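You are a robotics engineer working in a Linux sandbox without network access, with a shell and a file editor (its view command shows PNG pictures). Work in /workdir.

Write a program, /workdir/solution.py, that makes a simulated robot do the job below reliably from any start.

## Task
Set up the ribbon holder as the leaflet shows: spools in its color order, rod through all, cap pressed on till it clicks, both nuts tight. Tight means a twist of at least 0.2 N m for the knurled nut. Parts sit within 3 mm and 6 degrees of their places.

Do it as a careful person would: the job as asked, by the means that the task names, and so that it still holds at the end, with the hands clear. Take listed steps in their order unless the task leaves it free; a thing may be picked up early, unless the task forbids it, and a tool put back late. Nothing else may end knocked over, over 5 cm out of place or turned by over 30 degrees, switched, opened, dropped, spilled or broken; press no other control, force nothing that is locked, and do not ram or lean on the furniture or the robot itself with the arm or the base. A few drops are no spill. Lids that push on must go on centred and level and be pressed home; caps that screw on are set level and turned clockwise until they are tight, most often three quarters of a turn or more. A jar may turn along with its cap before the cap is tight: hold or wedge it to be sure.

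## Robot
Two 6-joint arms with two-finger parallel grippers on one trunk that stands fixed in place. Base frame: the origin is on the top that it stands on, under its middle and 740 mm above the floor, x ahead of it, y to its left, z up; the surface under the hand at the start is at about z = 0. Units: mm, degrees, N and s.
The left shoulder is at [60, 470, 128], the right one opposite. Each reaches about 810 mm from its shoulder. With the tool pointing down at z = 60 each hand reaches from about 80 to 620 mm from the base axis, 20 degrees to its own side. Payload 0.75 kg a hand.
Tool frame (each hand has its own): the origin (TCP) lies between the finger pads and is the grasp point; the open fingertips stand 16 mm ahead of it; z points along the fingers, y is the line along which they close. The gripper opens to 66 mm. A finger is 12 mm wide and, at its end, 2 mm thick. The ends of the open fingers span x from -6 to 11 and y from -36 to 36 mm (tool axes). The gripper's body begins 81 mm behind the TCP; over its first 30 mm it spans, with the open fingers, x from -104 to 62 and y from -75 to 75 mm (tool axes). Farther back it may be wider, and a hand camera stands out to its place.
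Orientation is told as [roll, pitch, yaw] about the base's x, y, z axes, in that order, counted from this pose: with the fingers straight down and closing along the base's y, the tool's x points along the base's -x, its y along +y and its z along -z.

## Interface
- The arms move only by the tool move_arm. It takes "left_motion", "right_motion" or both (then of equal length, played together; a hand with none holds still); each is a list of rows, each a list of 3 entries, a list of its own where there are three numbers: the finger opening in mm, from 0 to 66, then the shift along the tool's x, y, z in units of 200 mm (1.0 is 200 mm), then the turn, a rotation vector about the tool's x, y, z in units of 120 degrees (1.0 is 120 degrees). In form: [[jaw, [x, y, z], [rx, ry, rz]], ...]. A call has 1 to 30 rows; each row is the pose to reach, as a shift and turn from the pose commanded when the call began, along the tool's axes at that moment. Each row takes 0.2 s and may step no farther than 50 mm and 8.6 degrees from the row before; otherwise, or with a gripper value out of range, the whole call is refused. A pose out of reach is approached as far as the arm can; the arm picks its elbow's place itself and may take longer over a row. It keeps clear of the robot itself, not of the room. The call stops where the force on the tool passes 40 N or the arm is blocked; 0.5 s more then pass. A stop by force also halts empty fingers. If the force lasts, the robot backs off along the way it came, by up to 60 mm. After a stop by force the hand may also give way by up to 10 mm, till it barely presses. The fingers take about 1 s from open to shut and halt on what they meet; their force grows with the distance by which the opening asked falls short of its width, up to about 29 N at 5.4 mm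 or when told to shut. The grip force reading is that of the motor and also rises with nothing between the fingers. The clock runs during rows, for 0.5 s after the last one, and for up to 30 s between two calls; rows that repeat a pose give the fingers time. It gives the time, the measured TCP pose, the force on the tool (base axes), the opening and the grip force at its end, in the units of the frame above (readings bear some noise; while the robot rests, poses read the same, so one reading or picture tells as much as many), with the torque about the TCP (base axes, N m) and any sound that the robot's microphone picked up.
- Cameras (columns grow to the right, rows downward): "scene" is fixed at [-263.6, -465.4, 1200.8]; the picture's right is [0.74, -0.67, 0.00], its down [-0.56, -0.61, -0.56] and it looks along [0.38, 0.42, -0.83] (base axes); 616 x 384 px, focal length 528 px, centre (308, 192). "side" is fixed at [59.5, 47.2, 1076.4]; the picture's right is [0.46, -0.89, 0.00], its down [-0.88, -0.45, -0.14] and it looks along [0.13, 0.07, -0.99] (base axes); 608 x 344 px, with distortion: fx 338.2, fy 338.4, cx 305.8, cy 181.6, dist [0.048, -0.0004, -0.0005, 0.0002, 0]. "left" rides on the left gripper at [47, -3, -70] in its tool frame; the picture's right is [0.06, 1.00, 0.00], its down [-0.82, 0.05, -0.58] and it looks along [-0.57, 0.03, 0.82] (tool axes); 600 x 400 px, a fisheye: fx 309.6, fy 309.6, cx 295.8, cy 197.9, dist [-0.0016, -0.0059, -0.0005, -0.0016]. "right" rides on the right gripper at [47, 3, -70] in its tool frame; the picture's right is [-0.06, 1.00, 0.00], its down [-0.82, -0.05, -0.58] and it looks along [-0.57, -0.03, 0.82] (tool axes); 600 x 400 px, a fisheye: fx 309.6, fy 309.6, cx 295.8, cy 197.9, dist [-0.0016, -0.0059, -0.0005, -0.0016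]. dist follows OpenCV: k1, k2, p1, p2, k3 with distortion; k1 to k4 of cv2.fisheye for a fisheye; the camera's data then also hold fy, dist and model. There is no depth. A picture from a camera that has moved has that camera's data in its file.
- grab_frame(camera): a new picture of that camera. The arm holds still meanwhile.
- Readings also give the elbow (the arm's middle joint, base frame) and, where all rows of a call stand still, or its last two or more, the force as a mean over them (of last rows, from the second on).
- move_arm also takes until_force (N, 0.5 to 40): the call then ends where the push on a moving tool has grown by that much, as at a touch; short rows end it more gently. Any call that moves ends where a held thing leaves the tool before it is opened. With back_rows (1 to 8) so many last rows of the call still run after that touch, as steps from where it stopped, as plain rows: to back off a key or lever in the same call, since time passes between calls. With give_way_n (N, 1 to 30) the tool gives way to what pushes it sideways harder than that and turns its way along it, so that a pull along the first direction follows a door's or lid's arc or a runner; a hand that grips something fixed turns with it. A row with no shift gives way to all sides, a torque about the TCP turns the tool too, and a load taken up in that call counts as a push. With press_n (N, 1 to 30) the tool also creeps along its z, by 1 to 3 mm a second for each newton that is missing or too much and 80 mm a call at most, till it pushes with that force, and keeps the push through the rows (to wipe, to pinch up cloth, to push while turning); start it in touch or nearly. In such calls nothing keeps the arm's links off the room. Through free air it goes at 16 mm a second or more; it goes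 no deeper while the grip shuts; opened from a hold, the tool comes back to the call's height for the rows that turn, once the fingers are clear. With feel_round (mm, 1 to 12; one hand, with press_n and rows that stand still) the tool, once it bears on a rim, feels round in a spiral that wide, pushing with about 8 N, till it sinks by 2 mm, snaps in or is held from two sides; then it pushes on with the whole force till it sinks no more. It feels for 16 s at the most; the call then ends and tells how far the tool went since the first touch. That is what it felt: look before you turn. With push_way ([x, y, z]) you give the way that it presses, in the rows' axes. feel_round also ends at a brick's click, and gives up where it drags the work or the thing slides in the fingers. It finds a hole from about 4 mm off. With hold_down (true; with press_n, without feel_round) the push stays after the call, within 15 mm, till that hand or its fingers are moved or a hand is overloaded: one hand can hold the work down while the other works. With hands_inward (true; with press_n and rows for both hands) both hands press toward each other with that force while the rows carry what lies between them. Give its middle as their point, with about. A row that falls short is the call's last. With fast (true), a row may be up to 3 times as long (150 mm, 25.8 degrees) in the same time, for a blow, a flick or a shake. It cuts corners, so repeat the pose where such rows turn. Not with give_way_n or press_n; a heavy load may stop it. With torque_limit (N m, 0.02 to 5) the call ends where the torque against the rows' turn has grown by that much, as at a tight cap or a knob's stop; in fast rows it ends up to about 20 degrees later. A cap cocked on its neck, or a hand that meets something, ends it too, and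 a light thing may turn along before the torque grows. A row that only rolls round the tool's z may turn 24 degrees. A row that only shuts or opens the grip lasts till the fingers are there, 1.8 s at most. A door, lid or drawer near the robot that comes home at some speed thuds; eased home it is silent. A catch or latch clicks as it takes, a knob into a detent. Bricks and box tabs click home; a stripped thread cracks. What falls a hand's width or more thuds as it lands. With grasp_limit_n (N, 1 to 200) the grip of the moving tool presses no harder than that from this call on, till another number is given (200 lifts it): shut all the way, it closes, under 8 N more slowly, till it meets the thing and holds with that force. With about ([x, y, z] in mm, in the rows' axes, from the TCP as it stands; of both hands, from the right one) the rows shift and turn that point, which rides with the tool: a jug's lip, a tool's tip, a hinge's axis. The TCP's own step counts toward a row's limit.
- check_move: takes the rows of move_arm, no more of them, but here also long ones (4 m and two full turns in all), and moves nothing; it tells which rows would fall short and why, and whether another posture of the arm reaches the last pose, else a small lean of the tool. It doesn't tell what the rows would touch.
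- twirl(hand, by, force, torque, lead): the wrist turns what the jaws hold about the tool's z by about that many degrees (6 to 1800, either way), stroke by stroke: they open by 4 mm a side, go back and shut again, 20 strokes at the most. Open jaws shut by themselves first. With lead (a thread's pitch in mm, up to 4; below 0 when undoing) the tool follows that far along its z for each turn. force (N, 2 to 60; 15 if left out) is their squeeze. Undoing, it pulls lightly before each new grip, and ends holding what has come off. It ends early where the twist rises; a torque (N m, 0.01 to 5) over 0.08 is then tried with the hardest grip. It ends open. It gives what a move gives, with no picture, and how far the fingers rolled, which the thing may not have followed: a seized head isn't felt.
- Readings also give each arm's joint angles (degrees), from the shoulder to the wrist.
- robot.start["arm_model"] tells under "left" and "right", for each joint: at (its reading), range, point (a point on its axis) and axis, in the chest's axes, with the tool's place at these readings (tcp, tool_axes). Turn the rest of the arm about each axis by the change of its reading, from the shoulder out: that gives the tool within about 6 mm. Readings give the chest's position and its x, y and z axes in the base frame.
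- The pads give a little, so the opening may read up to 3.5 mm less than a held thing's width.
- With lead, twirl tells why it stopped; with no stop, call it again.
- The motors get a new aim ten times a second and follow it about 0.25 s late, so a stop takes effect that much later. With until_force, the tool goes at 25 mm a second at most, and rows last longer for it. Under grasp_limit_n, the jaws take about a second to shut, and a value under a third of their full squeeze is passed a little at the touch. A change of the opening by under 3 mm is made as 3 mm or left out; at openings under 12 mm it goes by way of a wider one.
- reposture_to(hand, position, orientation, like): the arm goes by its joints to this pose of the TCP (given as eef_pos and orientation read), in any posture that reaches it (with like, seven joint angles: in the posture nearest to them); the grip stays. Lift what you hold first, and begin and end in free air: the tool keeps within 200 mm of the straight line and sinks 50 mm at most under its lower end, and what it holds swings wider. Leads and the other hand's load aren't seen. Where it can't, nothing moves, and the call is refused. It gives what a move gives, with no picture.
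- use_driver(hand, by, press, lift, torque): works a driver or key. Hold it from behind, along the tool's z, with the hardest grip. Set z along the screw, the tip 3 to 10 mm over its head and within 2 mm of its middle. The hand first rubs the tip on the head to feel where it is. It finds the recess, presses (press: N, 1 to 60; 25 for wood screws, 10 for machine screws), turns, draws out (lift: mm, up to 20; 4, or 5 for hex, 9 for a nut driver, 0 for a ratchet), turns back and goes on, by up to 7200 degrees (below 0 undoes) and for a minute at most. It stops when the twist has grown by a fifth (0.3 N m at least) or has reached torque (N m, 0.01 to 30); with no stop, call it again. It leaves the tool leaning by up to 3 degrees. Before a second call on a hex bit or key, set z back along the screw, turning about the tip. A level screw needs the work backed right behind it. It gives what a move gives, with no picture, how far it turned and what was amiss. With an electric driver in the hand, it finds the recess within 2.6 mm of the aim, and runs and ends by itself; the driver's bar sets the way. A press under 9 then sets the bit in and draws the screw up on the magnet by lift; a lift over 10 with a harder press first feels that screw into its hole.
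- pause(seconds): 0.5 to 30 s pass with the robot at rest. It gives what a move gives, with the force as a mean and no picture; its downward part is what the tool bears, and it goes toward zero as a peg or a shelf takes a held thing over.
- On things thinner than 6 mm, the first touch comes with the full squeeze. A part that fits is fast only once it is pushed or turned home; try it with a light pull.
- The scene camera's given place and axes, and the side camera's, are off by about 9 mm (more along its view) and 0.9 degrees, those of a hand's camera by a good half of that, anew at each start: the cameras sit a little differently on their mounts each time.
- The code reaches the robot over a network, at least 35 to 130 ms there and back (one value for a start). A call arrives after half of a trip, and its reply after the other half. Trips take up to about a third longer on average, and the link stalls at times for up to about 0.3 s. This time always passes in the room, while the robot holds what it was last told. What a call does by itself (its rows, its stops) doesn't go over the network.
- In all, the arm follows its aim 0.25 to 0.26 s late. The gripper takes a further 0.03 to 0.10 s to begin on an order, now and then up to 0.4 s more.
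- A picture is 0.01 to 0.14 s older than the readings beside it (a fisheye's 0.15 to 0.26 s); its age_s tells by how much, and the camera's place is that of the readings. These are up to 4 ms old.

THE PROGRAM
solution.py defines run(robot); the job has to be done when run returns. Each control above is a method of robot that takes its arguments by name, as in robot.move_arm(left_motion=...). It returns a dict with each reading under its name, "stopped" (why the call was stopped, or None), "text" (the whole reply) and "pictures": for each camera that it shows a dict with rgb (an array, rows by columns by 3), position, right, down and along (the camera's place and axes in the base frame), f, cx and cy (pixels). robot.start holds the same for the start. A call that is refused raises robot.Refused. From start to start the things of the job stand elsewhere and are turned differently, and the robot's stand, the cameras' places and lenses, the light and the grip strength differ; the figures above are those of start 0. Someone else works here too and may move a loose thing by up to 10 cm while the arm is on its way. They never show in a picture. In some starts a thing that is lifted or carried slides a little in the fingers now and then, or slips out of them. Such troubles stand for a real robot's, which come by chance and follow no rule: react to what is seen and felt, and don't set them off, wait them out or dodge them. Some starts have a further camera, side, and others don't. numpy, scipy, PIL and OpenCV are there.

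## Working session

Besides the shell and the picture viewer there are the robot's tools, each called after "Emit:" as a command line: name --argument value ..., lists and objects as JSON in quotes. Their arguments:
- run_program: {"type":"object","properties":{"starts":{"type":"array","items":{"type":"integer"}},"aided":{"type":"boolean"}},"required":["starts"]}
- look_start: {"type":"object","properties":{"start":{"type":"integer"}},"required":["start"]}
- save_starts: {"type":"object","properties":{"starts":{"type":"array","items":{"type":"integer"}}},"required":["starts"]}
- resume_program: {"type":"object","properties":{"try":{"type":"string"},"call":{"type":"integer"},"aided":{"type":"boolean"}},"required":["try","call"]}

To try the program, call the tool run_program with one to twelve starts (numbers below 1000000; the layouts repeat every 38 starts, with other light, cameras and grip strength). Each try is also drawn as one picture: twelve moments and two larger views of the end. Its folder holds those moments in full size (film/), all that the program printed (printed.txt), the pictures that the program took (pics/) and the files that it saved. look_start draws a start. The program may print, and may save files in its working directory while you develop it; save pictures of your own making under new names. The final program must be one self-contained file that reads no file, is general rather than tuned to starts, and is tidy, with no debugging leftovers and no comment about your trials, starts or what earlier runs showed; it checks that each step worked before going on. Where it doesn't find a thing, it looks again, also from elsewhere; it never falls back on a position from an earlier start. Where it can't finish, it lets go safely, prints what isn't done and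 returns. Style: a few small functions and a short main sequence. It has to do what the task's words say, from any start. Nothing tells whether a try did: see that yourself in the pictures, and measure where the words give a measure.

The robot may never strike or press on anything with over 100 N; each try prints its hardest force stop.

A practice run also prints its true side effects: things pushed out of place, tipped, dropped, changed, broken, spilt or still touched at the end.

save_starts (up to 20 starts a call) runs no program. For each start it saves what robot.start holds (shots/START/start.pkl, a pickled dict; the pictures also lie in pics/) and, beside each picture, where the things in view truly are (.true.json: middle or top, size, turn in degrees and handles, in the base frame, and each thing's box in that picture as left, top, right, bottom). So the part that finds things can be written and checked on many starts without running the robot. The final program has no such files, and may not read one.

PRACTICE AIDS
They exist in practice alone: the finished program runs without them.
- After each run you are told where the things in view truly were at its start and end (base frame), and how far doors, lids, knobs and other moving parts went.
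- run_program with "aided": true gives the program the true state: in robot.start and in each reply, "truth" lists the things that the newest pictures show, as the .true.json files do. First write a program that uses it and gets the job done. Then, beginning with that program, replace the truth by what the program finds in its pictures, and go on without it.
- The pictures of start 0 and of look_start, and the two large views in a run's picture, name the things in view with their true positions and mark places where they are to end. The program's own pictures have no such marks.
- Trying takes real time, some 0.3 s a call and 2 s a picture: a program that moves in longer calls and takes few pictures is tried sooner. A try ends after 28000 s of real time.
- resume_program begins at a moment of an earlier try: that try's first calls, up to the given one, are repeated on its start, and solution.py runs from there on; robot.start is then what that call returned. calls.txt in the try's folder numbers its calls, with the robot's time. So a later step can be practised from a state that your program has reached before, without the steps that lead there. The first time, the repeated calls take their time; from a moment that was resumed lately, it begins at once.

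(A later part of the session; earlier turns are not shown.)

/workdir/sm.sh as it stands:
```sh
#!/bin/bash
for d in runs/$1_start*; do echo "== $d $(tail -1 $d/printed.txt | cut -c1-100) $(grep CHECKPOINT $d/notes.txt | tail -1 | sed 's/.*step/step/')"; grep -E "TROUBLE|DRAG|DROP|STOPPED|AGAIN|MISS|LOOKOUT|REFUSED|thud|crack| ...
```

```bash
cd /workdir && ./sm.sh 04[34] 130 18 | grep -v laid; awk '$1>=500' runs/044_start41/notes.txt | grep -A8 -m1 "DRAG" | cut -c1-150; grep "find guide" runs/044_start41/notes.txt
```

```text
== runs/043_start28 The ribbon holder is set up. step': 14} real 1304 clock 1245.2
== runs/044_start40 The ribbon holder is set up. step': 14} real 3478 clock 1525.6
 406 AGAIN
== runs/044_start41 Stopped because the guide bar is not where it was. Not installed: guide bar, nut, nut. step': 11} real 1390 clock 826.1
 289 AGAIN
 512 DRAG guide bar left [ 68.3  26.   25.1 105.9 145.5   0. ] [20. 10.  0.]
 516 TROUBLE the guide bar is not where it was
 586 DRAG guide bar left [ 68.3  25.9  25.  105.9 145.5   0. ] [20. 10.  0.]
 590 TROUBLE the guide bar is not where it was
 660 DRAG guide bar left [ 68.5  25.9  24.7 105.9 145.5   0. ] [20. 10.  0.]
 664 TROUBLE the guide bar is not where it was
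 734 DRAG guide bar left [ 68.4  25.9  24.9 105.9 145.5   0. ] [20. 10.  0.]
 738 TROUBLE the guide bar is not where it was
 808 DRAG guide bar left [ 68.3  26.   25.2 105.9 145.5   0. ] [20. 10.  0.]
 812 TROUBLE the guide bar is not where it was
 882 DRAG guide bar left [ 67.8  25.8  26.  106.  145.5   0. ] [20. 10.  0.]
 886 TROUBLE the guide bar is not where it was
 956 DRAG guide bar left [ 68.3  26.1  25.5 105.9 145.5   0. ] [20. 10.  0.]
 960 TROUBLE the guide bar is not where it was
== runs/044_start42 The ribbon holder is set up. step': 14} real 2013 clock 1367.1
== runs/044_start44 The ribbon holder is set up. step': 14} real 2957 clock 1676.9
== runs/044_start50 The ribbon holder is set up. step': 14} real 2149 clock 1498.2
 262 AGAIN
 404 AGAIN
== runs/044_start51 The ribbon holder is set up. step': 14} real 3283 clock 1880.6
 377 AGAIN
 517 DRAG guide bar left [ 58.8  44.   26.1 161.1  70.7 -22.8] [30. 20.  0.]
 521 TROUBLE the guide bar is not where it was
 591 DRAG guide bar left [  59.3   43.2   25.9 -162.2  -71.2   23.2] [30. 10.  0.]
 595 TROUBLE the guide bar is not where it was
 665 DRAG guide bar left [ 57.4  41.4  25.2 140.4 112.6   0. ] [30. 30.  0.]
 669 TROUBLE the guide bar is not where it was
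 825 TROUBLE the guide bar does not go in
== runs/044_start52 The ribbon holder is set up. step': 14} real 3157 clock 1804.1
 421 AGAIN
 618 TROUBLE the nut is not where it was
== runs/044_start53 The ribbon holder is set up. step': 14} real 2428 clock 1558.2
 437 AGAIN
== runs/044_start57 The ribbon holder is set up. step': 14} real 2451 clock 1617.6
== runs/044_start62 The ribbon holder is set up. step': 14} real 2187 clock 1493.7
 397 AGAIN
 562 TROUBLE the guide bar is not where it was
 512 DRAG guide bar left [ 68.3  26.   25.1 105.9 145.5   0. ] [20. 10.  0.]
 516   seen 0.0 [0. 0. 0.] [ 0.  0. -0.]
 516 TROUBLE the guide bar is not where it was
 524   holder 0.79 196 [ 0.1 -0.   0.7  0.1 -0.  -0. ]
 524   check guide bar 0.0 0 [-0.  0.  0.] [-0. -0.  0.]
 583 find guide bar [(0.78, [67, 29, 4, 7])]
 583 find nut [(0.76, [78, 200, 6, 5]), (0.71, [44, 323, 7, 2])]
 585   refused left [  72.5  -15.9   17.  -119.7 -134.4   -0.1]
 585   refused left [  73.1  -20.9   17.  -134.4  119.7    0. ]
 113 find guide bar [(0.79, [67, 29, 4, 7])]
 583 find guide bar [(0.78, [67, 29, 4, 7])]
 657 find guide bar [(0.64, [68, 29, 3, 7])]
 731 find guide bar [(0.86, [67, 29, 4, 7])]
 805 find guide bar [(0.8, [67, 29, 4, 7])]
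 879 find guide bar [(0.64, [67, 29, 5, 7])]
 953 find guide bar [(0.86, [67, 29, 4, 7])]
```

```bash
cd /workdir && awk '$1>=505 && $1<=516' runs/044_start41/notes.txt | cut -c1-170; echo; awk '$1>=510 && $1<=905' runs/044_start51/notes.txt | grep -v "holder 0\|find nut" | cut -c1-130 | awk 'NR<16 || $1>=735' | head -90
```

```text
 507   holder 0.74 299 [ 0.  -0.1 -0.1  0.   0.   0.1]
 507   check cap 0.77 75 [-0.4  1.4 -0.4] [-0.3 -0.2  1.4]
 507 CHECKPOINT {'order': ['red', 'orange', 'yellow', 'green', 'blue'], 'step': 11} real 1390 clock 826.1
 509   refused left [  72.6  -15.8   17.2 -119.7 -134.4   -0.1]
 509   refused left [  73.2  -20.8   17.2 -134.4  119.7    0. ]
 509   refused left [  70.3    4.4   18.5 -111.8 -125.6  -14.8]
 509   refused left [  73.1  -20.4   18.4 -111.8 -125.6  -14.8]
 509   refused left [  70.8   -0.6   18.4 -126.3  112.5   16.6]
 509   refused left [  73.7  -25.4   18.4 -126.3  112.5   16.6]
 509   refused left [  72.6  -16.2   18.4  126.4 -112.6   16.6]
 509   refused left [  72.6  -15.8   17.2 -119.7 -134.4   -0.1]
 509   refused left [  73.2  -20.8   17.2 -134.4  119.7    0. ]
 509   refused left [  70.3    4.4   18.5 -111.8 -125.6  -14.8]
 509   refused left [  73.1  -20.4   18.4 -111.8 -125.6  -14.8]
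 509   refused left [  70.8   -0.6   18.4 -126.3  112.5   16.6]
 509   refused left [  73.7  -25.4   18.4 -126.3  112.5   16.6]
 509   refused left [  72.6  -16.2   18.4  126.4 -112.6   16.6]
 511   refused right [  74.3  -30.6   18.3 -117.3  104.4   31.4]
 511   refused left [  72.6  -15.8   17.2 -119.7 -134.4   -0.1]
 511   refused left [  73.2  -20.8   17.2 -134.4  119.7    0. ]
 511   refused left [  70.3    4.4   18.5 -111.8 -125.6  -14.8]
 511   refused left [  73.1  -20.4   18.4 -111.8 -125.6  -14.8]
 511   refused left [  70.8   -0.6   18.4 -126.3  112.5   16.6]
 511   refused left [  72.6  -16.2   18.4  126.4 -112.6   16.6]
 511   refused left [  73.7  -25.4   18.4 -126.3  112.5   16.6]
 511   refused right [  74.3  -30.6   18.3 -117.3  104.4   31.4]
 511   refused left [  72.6  -15.8   17.2 -119.7 -134.4   -0.1]
 511   refused left [  73.2  -20.8   17.2 -134.4  119.7    0. ]
 511   refused left [  70.3    4.4   18.5 -111.8 -125.6  -14.8]
 511   refused left [  73.1  -20.4   18.4 -111.8 -125.6  -14.8]
 511   refused left [  70.8   -0.6   18.4 -126.3  112.5   16.6]
 511   refused left [  73.7  -25.4   18.4 -126.3  112.5   16.6]
 511   refused left [  72.6  -16.2   18.4  126.4 -112.6   16.6]
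 511   refused right [  74.3  -30.6   18.3 -117.3  104.4   31.4]
 511   refused left [  72.6  -15.8   17.2 -119.7 -134.4   -0.1]
 511   refused left [  73.2  -20.8   17.2 -134.4  119.7    0. ]
 511   refused left [  70.3    4.4   18.5 -111.8 -125.6  -14.8]
 511   refused left [  73.1  -20.4   18.4 -111.8 -125.6  -14.8]
 511   refused left [  70.8   -0.6   18.4 -126.3  112.5   16.6]
 511   refused left [  73.7  -25.4   18.4 -126.3  112.5   16.6]
 511   refused left [  72.6  -16.2   18.4  126.4 -112.6   16.6]
 511   refused right [  74.3  -30.6   18.3 -117.3  104.4   31.4]
 511   refused left [  72.6  -15.8   17.2 -119.7 -134.4   -0.1]
 511   refused left [  73.2  -20.8   17.2 -134.4  119.7    0. ]
 511   refused left [  70.3    4.4   18.5 -111.8 -125.6  -14.8]
 511   refused left [  73.1  -20.4   18.4 -111.8 -125.6  -14.8]
 511   refused left [  70.8   -0.6   18.4 -126.3  112.5   16.6]
 511   refused left [  73.7  -25.4   18.4 -126.3  112.5   16.6]
 511   refused left [  72.6  -16.2   18.4  126.4 -112.6   16.6]
 511   refused right [  74.3  -30.6   18.3 -117.3  104.4   31.4]
 511   refused left [  72.6  -15.8   17.2 -119.7 -134.4   -0.1]
 511   refused left [  73.2  -20.8   17.2 -134.4  119.7    0. ]
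 511   refused left [  70.3    4.4   18.5 -111.8 -125.6  -14.8]
 511   refused left [  73.1  -20.4   18.4 -111.8 -125.6  -14.8]
 511   refused left [  70.8   -0.6   18.4 -126.3  112.5   16.6]
 511   refused left [  73.7  -25.4   18.4 -126.3  112.5   16.6]
 511   refused left [  72.6  -16.2   18.4  126.4 -112.6   16.6]
 511   refused right [  74.3  -30.6   18.3 -117.3  104.4   31.4]
 511   refused left [  72.6  -15.8   17.2 -119.7 -134.4   -0.1]
 511   refused left [  73.2  -20.8   17.2 -134.4  119.7    0. ]
 511   refused left [  70.3    4.4   18.5 -111.8 -125.6  -14.8]
 511   refused left [  73.1  -20.4   18.4 -111.8 -125.6  -14.8]
 511   refused left [  70.8   -0.6   18.4 -126.3  112.5   16.6]
 511   refused left [  73.7  -25.4   18.4 -126.3  112.5   16.6]
 511   refused left [  72.6  -16.2   18.4  126.4 -112.6   16.6]
 511   refused right [  74.3  -30.6   18.3 -117.3  104.4   31.4]
 511   refused left [  72.6  -15.8   17.2 -119.7 -134.4   -0.1]
 511   refused left [  73.2  -20.8   17.2 -134.4  119.7    0. ]
 511   refused left [  70.3    4.4   18.5 -111.8 -125.6  -14.8]
 511   refused left [  73.1  -20.4   18.4 -111.8 -125.6  -14.8]
 511   refused left [  70.8   -0.6   18.4 -126.3  112.5   16.6]
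 511   refused left [  73.7  -25.4   18.4 -126.3  112.5   16.6]
 511   refused left [  72.6  -16.2   18.4  126.4 -112.6   16.6]
 511   refused right [  74.3  -30.6   18.3 -117.3  104.4   31.4]
 511   refused left [  72.6  -15.8   17.2 -119.7 -134.4   -0.1]
 511   refused left [  73.2  -20.8   17.2 -134.4  119.7    0. ]
 511   refused left [  70.3    4.4   18.5 -111.8 -125.6  -14.8]
 511   refused left [  73.1  -20.4   18.4 -111.8 -125.6  -14.8]
 511   refused left [  70.8   -0.6   18.4 -126.3  112.5   16.6]
 511   refused left [  73.7  -25.4   18.4 -126.3  112.5   16.6]
 511   refused left [  72.6  -16.2   18.4  126.4 -112.6   16.6]
 511   refused right [  74.3  -30.6   18.3 -117.3  104.4   31.4]
 511   refused left [  72.6  -15.8   17.2 -119.7 -134.4   -0.1]
 511   refused left [  73.2  -20.8   17.2 -134.4  119.7    0. ]
 511   refused left [  70.3    4.4   18.5 -111.8 -125.6  -14.8]
 511   refused left [  73.1  -20.4   18.4 -111.8 -125.6  -14.8]
 511   refused left [  70.8   -0.6   18.4 -126.3  112.5   16.6]
 511   refused left [  73.7  -25.4   18.4 -126.3  112.5   16.6]
 511   refused left [  72.6  -16.2   18.4  126.4 -112.6   16.6]
 511   refused right [  74.3  -30.6   18.3 -117.3  104.4   31.4]
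 511   refused left [  72.6  -15.8   17.2 -119.7 -134.4   -0.1]
 511   refused left [  73.2  -20.8   17.2 -134.4  119.7    0. ]
 511   refused left [  73.1  -20.4   18.4 -111.8 -125.6  -14.8]
 511   refused left [  70.3    4.4   18.5 -111.8 -125.6  -14.8]
 511   refused left [  70.8   -0.6   18.4 -126.3  112.5   16.6]
 511   refused left [  73.7  -25.4   18.4 -126.3  112.5   16.6]
 511   refused left [  72.6  -16.2   18.4  126.4 -112.6   16.6]
 511   refused right [  74.3  -30.6   18.3 -117.3  104.4   31.4]
 511   refused left [  72.6  -15.8   17.2 -119.7 -134.4   -0.1]
 511   refused left [  73.2  -20.8   17.2 -134.4  119.7    0. ]
 511   refused left [  70.3    4.4   18.5 -111.8 -125.6  -14.8]
 511   refused left [  73.1  -20.4   18.4 -111.8 -125.6  -14.8]
 511   refused left [  70.8   -0.6   18.4 -126.3  112.5   16.6]
 511   refused left [  73.7  -25.4   18.4 -126.3  112.5   16.6]
 511   refused left [  72.6  -16.2   18.4  126.4 -112.6   16.6]
 511   refused right [  74.3  -30.6   18.3 -117.3  104.4   31.4]
 511   refused left [  72.6  -15.8   17.2 -119.7 -134.4   -0.1]
 511   refused left [  73.2  -20.8   17.2 -134.4  119.7    0. ]
 511   refused left [  70.3    4.4   18.5 -111.8 -125.6  -14.8]
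 511   refused left [  73.1  -20.4   18.4 -111.8 -125.6  -14.8]
 511   refused left [  70.8   -0.6   18.4 -126.3  112.5   16.6]
 511   refused left [  73.7  -25.4   18.4 -126.3  112.5   16.6]
 511   refused left [  72.6  -16.2   18.4  126.4 -112.6   16.6]
 511   refused right [  74.3  -30.6   18.3 -117.3  104.4   31.4]
 512 DRAG guide bar left [ 68.3  26.   25.1 105.9 145.5   0. ] [20. 10.  0.]
 516   seen 0.0 [0. 0. 0.] [ 0.  0. -0.]
 516 TROUBLE the guide bar is not where it was

 514   check cap 0.74 71 [-0.5  1.4 -0.2] [-0.3  0.6  1.6]
 514 CHECKPOINT {'order': ['red', 'orange', 'yellow', 'green', 'blue'], 'step': 11} real 1487 clock 833.1
 517 DRAG guide bar left [ 58.8  44.   26.1 161.1  70.7 -22.8] [30. 20.  0.]
 521   seen 0.0 [0. 0. 0.] [-0.  0.  0.]
 521 TROUBLE the guide bar is not where it was
 529   check guide bar 0.0 0 [-0.  0.  0.] [-0.  0.  0.]
 588 find guide bar [(0.62, [57, 44, 4, 177])]
 591 DRAG guide bar left [  59.3   43.2   25.9 -162.2  -71.2   23.2] [30. 10.  0.]
 595   seen 0.0 [0. 0. 0.] [ 0. -0.  0.]
 595 TROUBLE the guide bar is not where it was
 603   check guide bar 0.0 0 [ 0.  0. -0.] [-0. -0.  0.]
 662 find guide bar [(0.62, [58, 44, 4, 177])]
 665 DRAG guide bar left [ 57.4  41.4  25.2 140.4 112.6   0. ] [30. 30.  0.]
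 669   seen 0.0 [0. 0. 0.] [0. 0. 0.]
 669 TROUBLE the guide bar is not where it was
 736 find guide bar [(0.45, [58, 69, 6, -3])]
 739 approach guide bar left cost 46 [  60.3  118.8   20.4  116.1 -122.1   15.2]
 743   seen 0.45 [-0.  -6.1 -0.7] [-0.1 -0.   0. ]
 744   run up 1 [0.7 0.2 0.9]
 746   closed 16.8 [ 0.2  0.5  0.5 -0.1 -0.2 -0.2] [ 1.2  0.8 -0.7] 29.9
 746   aside [0. 0. 0.]
 752   sight 0.58 57 [ 0.2  0.3  0.3 -0.2  0.1 -0.1] 
 754   run up 2 [-0.  -0.5  0.2]
 755   going 14 [ 0.2 -0.3 15.  -0.2 -0.1 -0.2] [-0.3 -1.   3.9]
 756   going 6 [ 0.4  0.1  7.4  0.1 -0.2 -0. ] [ 0.1 -0.5  3.8]
 757   going -1 [ 0.4  0.1  3.8  0.1 -0.2  0. ] [-0.3  1.  12.7]
 760   sight 0.59 55 [-1.  -0.1 -0.  -0.   6.1  0.3] 
 761   run up 1 [-0.2 -0.3 -2. ]
 762   going 14 [-0.2 -0.2 19.1  0.1 -0.   0.2] [ 0.1 -2.  17.3]
 765   sight 0.6 59 [-0.6  0.1  0.2  0.   0.1 -0.1] 
 766   run up 1 [ 0.3 -0.5  1. ]
 767   going 14 [ 0.4 -0.8 15.7 -0.1 -0.2 -0.1] [ 1.1 -1.4  3.8]
 768   going 6 [ 0.1 -0.1  5.1  0.2 -0.  -0.1] [1.4 0.5 3.2]
 769   going -1 [-0.  -0.2  2.8 -0.  -0.1 -0.1] [ 1.  -2.  14.8]
 772   sight 0.6 58 [-0.9 -0.  -0.4  0.   6.6  0.1] 
 773   run up 1 [ 0.1 -0.5 -0.6]
 774   going 14 [ 0.3 -1.2 19.  -0.2 -0.2 -0.1] [ 1.4 -0.9 16.7]
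 777   sight 0.6 58 [-0.5  0.   0.2 -0.   0.2 -0. ] 
 778   run up 1 [-0.2  0.2  0.8]
 779   going 14 [-0.1 -0.2 14.9  0.  -0.1 -0.1] [ 0.1 -1.   5.1]
 780   going 6 [ 0.3  0.   7.4 -0.2 -0.2 -0. ] [ 0.8 -0.2  3.9]
 781   going -1 [ 0.4 -0.   3.2 -0.4 -0.3  0. ] [-2.8  4.9  7.5]
 784   sight 0.6 59 [-1.2  0.   0.2 -0.   7.  -0.1] 
 785   run up 1 [ 0.2  0.6 -1.3]
 786   going 14 [ 0.6 -0.1 18.6 -0.2  0.  -0. ] [ 1.   1.7 17.5]
 789   sight 0.6 58 [-0.8  0.   0.3 -0.   0.5 -0. ] 
 790   run up 1 [-0.   0.3 -0.8]
 791   going 14 [ 0.9 -0.2 14.9 -0.3 -0.2  0.2] [ 1.6 -1.   3.2]
 792   going 6 [ 0.6 -0.7  7.7 -0.3 -0.2  0.1] [0.7 0.  4.4]
 793   going -1 [ 0.8 -1.2  2.7 -0.4 -0.3  0. ] [-0.8  1.2 10.2]
 796   sight 0.59 55 [-0.8 -0.  -0.2  0.   7.   0.1] 
 797   run up 1 [ 0.3 -0.   0.4]
 798   going 14 [ 0.5 -0.7 18.7 -0.3 -0.3 -0. ] [-1.6  1.7 14.7]
 801   sight 0.59 57 [-0.6  0.   0.3  0.   0.2 -0. ] 
 802   run up 1 [0.4 0.  0.4]
 803   going 14 [ 0.5 -0.6 15.  -0.1 -0.  -0.2] [ 1.3 -1.3  4.1]
 804   going 6 [-0.1 -0.7  7.4 -0.3  0.  -0.3] [ 0.9 -1.7  4.7]
 805   going -1 [ 0.8 -0.6  2.9 -0.5 -0.3  0.1] [ 0.   0.7 12.6]
 808   sight 0.59 55 [-1.2  0.  -0.1  0.   7.1  0.1] 
 809   run up 1 [ 0.1 -0.2  0.7]
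 810   going 14 [ 0.6 -1.5 18.5 -0.6 -0.2 -0.1] [-0.9  2.3 13.9]
 813   sight 0.59 56 [-1.   0.1  0.7 -0.   0.6 -0.1] 
 814   run up 1 [ 0.1 -0.   0.3]
 815   going 14 [-0.  -0.1 15.3 -0.2 -0.1  0.1] [ 0.9 -0.8  4.7]
 816   going 6 [-0.1  0.2  7.4 -0.1 -0.1 -0.1] [0.3 1.5 6.4]
 817   going -1 [-0.3  0.1  2.7 -0.3  0.1 -0.2] [-3.2  6.7 12.3]
 820   sight 0.57 52 [-0.6 -0.1 -0.8  0.1  7.   0.1] 
 821   run up 1 [-0.6  0.5  0.1]
 822   going 14 [-0.1 -0.3 15.3 -0.3 -0.   0.2] [ 0.4 -0.1  3.5]
 823   going 6 [-0.5 -0.4  7.  -0.3 -0.1  0. ] [ 0.6 -0.1  5.6]
 824   going -1 [-0.6 -0.7  2.9 -0.5  0.  -0. ] [-2.6  6.8 11.9]
 825 TROUBLE the guide bar does not go in
 831   sight 0.64 55 [-0.9 -0.  -0.4  0.   7.1  0. ] 
 833   laid [ 0.2  0.7  0.   0.2 -0.   0.1] [0.  0.8 2.6]
 841   check guide bar 0.0 0 [ 0. -0.  0.] [-0.  0.  0.]
 900 find guide bar [(0.85, [-72, -221, 4, 0])]
 903 approach guide bar left cost 16 [ -72.5 -176.2   17.9 -127.6  126.6   -0.2]
```

```bash
cd /workdir && wc -l src/* && cat src/h_handle*
```

```text
   67 src/a_geometry.py
  104 src/b_shapes.py
  130 src/c_parts.py
  294 src/d_vision.py
  268 src/e_arm.py
   89 src/f_calib.py
  251 src/g_cell.py
  348 src/h_handle.py
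  197 src/i_steps.py
  126 src/j_main.py
 1874 total


# ---------------------------------------------------------------- picking and placing

STANDOFF, LIFT, SET_DOWN = 45.0, 30.0, 25.0
FINGERTIP = np.array([3.0, 0.0, 15.9])
# how a thing may have moved in the fingers
SLIDES = [pose((x, 0, z), Y * turn) for x in (0, -4, 4, -8, 8) for z in (0, 4, 8, -4) for turn in (0, -10, 10)]
NUDGES = [pose((x, 0, z)) for x in (0, -1.3, 1.3, -2.6, 2.6) for z in (0, -1.5, 1.5)]
DROOPS = [pose(turn=Y * turn) for turn in np.arange(-12, 9, 0.75)]
Plan = namedtuple('Plan', 'cost arm hold width start goal')


def jaw_for(width):
    return min(OPEN, round(width + 12))


def holds(cell, arm, thing, frame, grip):
    """The ways to have a thing in this grip at a pose, as (cost, the thing's pose), the cheapest first."""
    hold, width, _ = grip
    frames = [frame @ symmetry for symmetry in thing.kind.symmetries]
    leans = [angle_between((each @ hold)[:3, 2], -Z) for each in frames]
    rated = []
    for index in np.argsort(leans):
        lean, tool = leans[index], frames[index] @ hold
        if lean > min([62] + [cost + 10 for cost, _ in rated]):
            break
        tools = tool, backed(tool, STANDOFF / 2), backed(tool, STANDOFF), shifted(tool, Z * STANDOFF)
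        postures = [arm.posture(each) for each in tools[::3]]
        if all(arm.clears_wall(angles) for angles in postures):
            height, room = np.min([cell.room(hand_at(each, jaw_for(width)), thing) for each in tools], 0)
            strain = max(0, 35 - postures[1][2]) + abs(postures[0][5]) / 20
            if height > 0.3 and room > 1.5:
                rated.append((lean + strain + 12 * max(0, 2.5 - min(height, room)) + max(0, 10 - room), frames[index]))
    return sorted(rated, key=lambda each: each[0])


def plans(cell, thing, start, goal, arms=None):
    """The ways in which one arm can take a thing from one pose to another, the cheapest first."""
    found = []
    for arm in arms or cell.arms:
        near = all(norm((frame[:3, 3] - arm.shoulder)[:2]) < 740 for frame in (start, goal))
        for grip in thing.kind.grips if near else ():
            ends = holds(cell, arm, thing, goal, grip)
            starts = holds(cell, arm, thing, start, grip) if ends else []
            found += [Plan(first + last + grip[2], arm, *grip[:2], begin, end)
                      for first, begin in starts[:6] for last, end in ends[:1]]
    return sorted(found, key=lambda plan: plan.cost)


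def outlook(plan):
    """The tool's pose for a look before the grip; at a thin thing it looks from a little to one side."""
    tool = backed(plan.start @ plan.hold, STANDOFF)
    outward = np.sign(tool[:3, 1] @ (tool[:3, 3] - plan.arm.shoulder))
    return tool @ pose(Y * outward * (28 if plan.width < 10 else 0))


def way_out(cell, thing):
    """The level shift that a thing needs before it can be lifted clear of all others."""
    others = [(other, min(gap(thing.body, other) - 1, 4)) for other in cell.obstacles(thing) if other is not thing.support]
    for shift in sorted(level_grid(70, 10), key=norm):
        steps = [shift * part + Z * 3 for part in (0.25, 0.5, 0.75)] + [shift + Z * rise for rise in range(3, 70, 8)]
        if all(gap((thing.kind.shape, shifted(thing.frame, step)), other) > least for other, least in others for step in steps):
            return shift
    return np.zeros(3)


def carries(cell, thing, plan, lead):
    """Whether an arm, once it has lifted a thing, has a way with it to a shift from its goal."""
    arm = copy(plan.arm)
    lifted = arm.posture(shifted(plan.start @ plan.hold, way_out(cell, thing) + Z * LIFT), 0)
    goal = shifted(plan.goal, lead) @ plan.hold
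    if lifted is None or arm.posture(goal) is None:
        return False
    arm.angles = lifted - arm.offsets
    arm.thing, arm.held, arm.opening = thing, inv(plan.hold), plan.width
    return any(cell.ways(arm, goal))


def workable(cell, thing, options, lead=None):
    """The first plan with a way to the thing, and with it to a shift from its goal; None if there is none."""
    for plan in options[:12]:
        cell.make_room(plan.arm)
        if lead is None or carries(cell, thing, plan, lead):
            if cell.way(plan.arm, outlook(plan), plan.start @ plan.hold):
                return plan
        log('  refused', plan.arm.side, twist(plan.start @ plan.hold))
    return None


def approach(cell, thing, plan):
    """Brings the hand before a thing; returns its camera's picture."""
    if plan is None:
        raise Trouble(f'no hand can get at the {thing.kind.name}')
    log('approach', thing.kind.name, plan.arm.side, 'cost', round(plan.cost), twist(plan.start @ plan.hold))
    tool = outlook(plan)
    plan.arm.jaw = OPEN if cell.room(hand_at(tool, OPEN), thing)[1] > 6 else float(jaw_for(plan.width))
    cell.travel(plan.arm, tool)
    return cell.look(plan.arm)


def find_again(thing, picture, expected):
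    """Corrects a loose thing's pose by a picture from near by; returns whether it is turned as expected."""
    guesses = [expected, seek(thing.kind.rough, [picture], expected, level_grid(12, 2), (0, -6, 6))[0]]
    guesses += [turned(guesses[1], Z * yaw) for yaw in (90, 180, 270) if thing.kind is CAP and abs(expected[2, 1]) < 0.5]
    score, thing.frame = max((refit(thing.kind, [picture], guess) for guess in guesses), key=lambda each: each[0])
    log('  seen', score, thing.frame[:3, 3] - expected[:3, 3], twist(thing.frame @ inv(expected))[3:])
    keep('seen', picture, [thing.body])
    if score < 0.12:
        raise Trouble(f'the {thing.kind.name} is not where it was')
    return norm(twist(thing.frame @ inv(expected))[3:]) < 25


def shut_on(thing, plan, frame):
    """Goes in to a thing at a pose and grips it."""
    arm, tool = plan.arm, frame @ plan.hold
    arm.jaw = float(jaw_for(plan.width))
    arm.run_up(backed(tool, 22), -15 * tool[:3, 2], 1.5, 2)
    arm.move(tool, speed=5)
    if arm.reply['stopped'] or twist(inv(arm.tool) @ tool)[2] > 5:
        log('  short', twist(inv(arm.tool) @ tool), arm.force)
        raise Trouble(f'the fingers do not get round the {thing.kind.name}')
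    arm.set_jaw(0)
    slip = twist(inv(arm.tool) @ tool)
    log('  closed', arm.opening, slip, arm.force, arm.reply[arm.side + '_grip_force'])
    if not max(0.5, plan.width - 4.5) < arm.opening < plan.width + 2:
        raise Trouble(f'the fingers missed the {thing.kind.name}')
    arm.thing, arm.width = thing, arm.opening
    arm.held = pose(slip[:3] * [1, 0, 1], slip[3:] * [0, 1, 0]) @ inv(plan.hold)


def pick(cell, thing, plan):
    """Grips a loose thing and lifts it."""
    shut_on(thing, plan, thing.frame)
    if thing.kind is DIVIDER:
        draw_out(cell, plan.arm)
    tool, aside = plan.arm.tool, way_out(cell, thing)
    log('  aside', aside)
    cell.loose.remove(thing)
    thing.support = None
    steps = (Z * 4, aside + Z * 4) if aside.any() else ()
    plan.arm.move(*(shifted(tool, step) for step in (*steps, aside + Z * LIFT)), speed=8)


def draw_out(cell, arm):
    """Slides the dividers' block, by the divider in the hand, until the arm has room to take each of them."""
    normal = unit(arm.thing.frame[:3, 1] * [1, 1, 0])
    normal *= np.sign(normal @ (arm.thing.frame[:3, 3] - arm.shoulder))
    row = [thing for thing in cell.loose if thing.kind is DIVIDER and thing.support]
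    for distance in range(0, 43, 3):
        places = [thing.frame[:3, 3] + distance * normal for thing in row]
        postures = [arm.posture(hand_pose(place + Z * 66, heading(place - arm.shoulder))) for place in places]
        if all(norm((place - arm.shoulder)[:2]) > 177 and arm.clears_wall(angles) for place, angles in zip(places, postures)):
            break
    if distance and arm.thing.support and not cell.drawn:
        log('  draw', distance)
        start = arm.tool[:3, 3]
        arm.move(shifted(arm.tool, normal * (distance + 1)), speed=3, learn=False)
        for thing in row:
            shift = normal * (normal @ (arm.tool[:3, 3] - start) - 1)
            thing.frame, thing.support[1][:] = shifted(thing.frame, shift), shifted(thing.support[1], shift)
        cell.drawn = True


def let_go(arm):
    """Opens the fingers and backs off; returns what they held."""
    thing, arm.thing = arm.thing, None
    if thing:
        thing.frame = arm.tool @ arm.held
    arm.set_jaw(arm.jaw or jaw_for(arm.opening))
    arm.move(backed(arm.tool, STANDOFF), speed=10)
    arm.set_jaw(OPEN)
    return thing


def spots(cell, thing):
    """Poses in which a thing could lie on the table between the arms, the roomiest and handiest first."""
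    rated = []
    for rest, support in thing.kind.rests:
        for x, y, yaw in np.mgrid[140:421:20, -120:121:30, 0:180:45].reshape(3, -1).T if support is None else ():
            frame = pose(apply(cell.left.base, (x, y, 0)) * [1, 1, 0] + Z * TABLE, Z * yaw) @ rest
            room = min(gap((thing.kind.shape, frame), other, 35) for other in cell.obstacles(thing))
            if room > 8 and cell.ground(frame[:3, 3]) == TABLE:
                rated.append((np.hypot(x - 240, 2 * y) / 10 + yaw / 45 - room, frame))
        if rated:
            break
    return [frame for _, frame in sorted(rated, key=lambda each: each[0])]


def lay_down(cell, arm, frame):
    cell.travel(arm, shifted(frame, Z * SET_DOWN) @ inv(arm.held))
    sight(cell, arm)
    tool = frame @ inv(arm.held)
    arm.move(shifted(tool, Z * 8), speed=4)
    arm.move(shifted(tool, -Z), speed=3, learn=False)
    log('  laid', miss_of(arm, frame), arm.force)
    cell.loose.append(let_go(arm))


def put_aside(cell, arm):
    """Lays what a hand holds on a free spot of the table, or else straight below."""
    for rise, spot in product((0, 3, 6, 12), spots(cell, arm.thing)[:30]):
        for _, frame in holds(cell, arm, arm.thing, shifted(spot, Z * rise), (inv(arm.held), arm.opening, 0))[:1]:
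            if cell.way(arm, shifted(frame, Z * SET_DOWN) @ inv(arm.held)):
                return lay_down(cell, arm, frame)
    arm.move(shifted(arm.tool, Z * (10 - arm.tool[2, 3])), speed=4, learn=False, until_force=15)
    cell.loose.append(let_go(arm))


def way_to_room(cell, thing):
    """The level shift that takes a thing into the open without pushing others."""
    def room(shift):
        return min(gap((thing.kind.shape, shifted(thing.frame, shift)), other, 30) for other in cell.obstacles(thing))

    least = min(room(0 * X) - 1, 3)
    shifts = sorted(level_grid(60, 10), key=lambda shift: norm(shift) / 5 - room(shift))
    return next(shift for shift in shifts if all(room(shift * part) > least for part in (0.1, 0.25, 0.5, 0.75)))


def drag(cell, thing):
    """Slides a thing that the fingers cannot get round into the open, with the shut fingertips on its top."""
    shift, start = way_to_room(cell, thing), thing.frame
    corners = apply(start, thing.kind.shape.corners)
    top = np.r_[corners[:, :2].mean(0), corners[:, 2].max()]
    arms = sorted(cell.arms, key=lambda arm: norm(arm.shoulder - top)) if shift.any() and not thing.support else ()
    for lean, arm, turn in product((0, 15, 30), arms, (0, 30, -30, 60, -60, 90, -90, 120, -120)):
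        tool = hand_pose(top, heading(top - arm.shoulder) + turn, np.cross(Z, unit(shift)) * lean) @ pose(-FINGERTIP)
        tools = shifted(tool, Z * STANDOFF), tool, shifted(tool, shift), shifted(tool, shift + Z * STANDOFF)
        if all(arm.clears_wall(arm.posture(each)) and cell.room(hand_at(each, 0), thing)[1] > 5 for each in tools):
            cell.make_room(arm)
            if cell.way(arm, *tools):
                log('DRAG', thing.kind.name, arm.side, twist(tool), shift)
                arm.jaw = 0.0
                cell.follow(arm, tools[0])
                find_again(thing, cell.look(arm), start)
                tool = shifted(tool, thing.frame[:3, 3] - start[:3, 3])
                arm.move(shifted(tool, Z * 10), shifted(tool, -Z * 5), speed=5, learn=False)
                log('  on top', twist(inv(tool) @ arm.tool), arm.force)
                arm.move(shifted(tool, shift - Z * 5), speed=3, learn=False)
                log('  dragged', twist(inv(tool) @ arm.tool), arm.force)
                thing.frame = shifted(thing.frame, (arm.tool[:3, 3] - tool[:3, 3]) * [1, 1, 0])
                arm.move(shifted(arm.tool, Z * STANDOFF), speed=10)
                return arm.set_jaw(OPEN)


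def relay(cell, thing, seat):
    """A plan that lays a thing down where it is easier to take to its seat; None if there is none."""
    onward = [plan for spot in spots(cell, thing)[:12] for plan in plans(cell, thing, spot, seat)[:1]]
    for later in sorted(onward, key=lambda plan: plan.cost):
        plan = workable(cell, thing, plans(cell, thing, thing.frame, later.start), Z * SET_DOWN)
        if plan:
            return plan
    return None


def fetch(cell, thing, seat):
    """Brings a thing before its seat, if need be after dragging it or laying it down elsewhere; returns the plan."""
    lead, relayed = thing.kind.lead, False
    for _ in range(4):
        options = plans(cell, thing, thing.frame, seat)
        plan = workable(cell, thing, [plan for plan in options if plan.cost < 90], lead)
        detour = None if plan or relayed else relay(cell, thing, seat)
        plan = plan or detour or workable(cell, thing, options, lead)
        if plan is None:
            drag(cell, thing)
        elif find_again(thing, approach(cell, thing, plan), plan.start):
            pick(cell, thing, plan)
            if plan is not detour:
                cell.travel(plan.arm, shifted(plan.goal, lead) @ inv(plan.arm.held))
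                return plan
            lay_down(cell, plan.arm, plan.goal)
            relayed = True
    raise Trouble(f'no hand can get at the {thing.kind.name}')


def miss_of(arm, frame):
    """How far the held thing is from a pose: shift and turn, along the holder's axes."""
    now = arm.tool @ arm.held
    return np.r_[now[:3, 3] - frame[:3, 3], twist(now @ inv(frame))[3:]]


def sight_holder(cell, arm, picture):
    """The holder's pose as the arm that took a picture has to take it."""
    others = [thing.body for thing in cell.seated]
    picture.hiding = others + [(each.thing.kind.shape, each.tool @ each.held) for each in cell.arms if each.thing]
    holder = fit(HOLDER, [picture], ORIGIN, (1.5, 1.5, 1.5, 0.3, 0.3, 0.3), (8, 4, 3, 2), pose(arm.tool[:3, 3]))
    log('  holder', holder.share, holder.count, twist(holder.frame @ pose(arm.tool[:3, 3])) - np.r_[arm.tool[:3, 3], 0, 0, 0])
    picture.hiding = others + [(HOLDER, holder.frame)]
    return holder.frame if holder.count > 25 else ORIGIN


def in_fingers(arm, pictures):
    """Fits the held thing to the hand's own picture and, if there is one, to that of the other hand."""
    kind, tool, watched = arm.thing.kind, arm.tool, len(pictures) > 1

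    def best(changes, held, sigma, reaches):
        return best_fit(kind.shape, pictures, [tool @ change @ held for change in changes], sigma, reaches, tool)

    if kind is ROD and watched:
        return best(DROOPS, arm.held, (1, 0.5, 1, 1, 2, 1), (5, 4, 3, 2))
    wide = (2, 0.5, 2, 1, 4, 1), (12, 8, 4, 3, 2)
    found = best([ORIGIN], arm.held, *wide)
    if kind in SPOOLS.values():
        found = best(NUDGES, arm.held, (1, 0.5, 1, 0.5, 2, 0.5), (3, 2, 2))
    if watched or found.share < 0.5 and kind is not DIVIDER:
        slid = best(SLIDES, arm.held, *wide)
        if kind in SPOOLS.values():
            slid = best(NUDGES, inv(tool) @ slid.frame, (1, 0.5, 1, 0.5, 2, 0.5), (3, 2, 2))
        log('  slides', found.share, found.count, slid.share, slid.count)
        if slid.merit > 1.5 * found.merit and slid.share > 0.5:
            return slid
    return found


def sight(cell, arm, watched=False):
    """Finds how the thing sits in the fingers, if watched with the other hand's camera as well.

    Returns the holder's pose as the arm has to take it."""
    kind, arms = arm.thing.kind, (arm, arm.other)[:1 + watched]
    pictures = [cell.look(each) for each in arms]
    holders = [sight_holder(cell, each, picture) for each, picture in zip(arms, pictures)]
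    if watched:
        pictures[1].frame = holders[0] @ inv(holders[1]) @ pictures[1].frame
        pictures[1].hiding = pictures[0].hiding + [(finger_bulk(round(arm.opening)), arm.tool)]
    found = in_fingers(arm, pictures)
    log('  sight', found.share, found.count, twist(inv(arm.tool) @ found.frame @ inv(arm.held)), 'watched' * watched)
    before, arm.held = arm.held, inv(arm.tool) @ found.frame
    if kind in SPOOLS.values():
        arm.held = arm.held @ pose(turn=-Y * twist(inv(before) @ arm.held)[4])
    keep_all('sight', pictures, [(kind.shape, found.frame), (HOLDER, holders[0])])
    return holders[0]


def inspect(cell, plan, thing):
    """Looks at a thing's seat; returns the holder's pose for the arm and the thing's, None if it is not there."""
    picture, kind = cell.look(plan.arm), thing.kind
    holder = sight_holder(cell, plan.arm, picture)
    picture.hiding = [body for body in picture.hiding if body[1] is not thing.frame]
    place = shifted(holder @ plan.goal, Z * (kind is NUT) * NUT_TRAVEL / 2)
    if kind in SPOOLS.values():
        guesses = [shifted(place, (x, y, 0.5)) for x in (-1, 1) for y in np.arange(-3, 3.1, 0.75)]
        found = best_fit(kind.shape, [picture], guesses, (1, 1, 0.5, 0.5, 0.5, 2), (3, 2, 2))
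    else:
        found = fit(kind.shape, [picture], place, (2, 2, 2, 3, 3, 3), (8, 4, 3, 2))
    log('  check', kind.name, found.share, found.count, found.frame[:3, 3] - place[:3, 3], twist(found.frame @ inv(place))[3:])
    keep('check', picture, [(kind.shape, found.frame)])
    there = found.share > 0.35 and found.count > 20 and norm(found.frame[:3, 3] - place[:3, 3]) < (9 if kind is NUT else 5)
    return holder, found.frame if there else None
```

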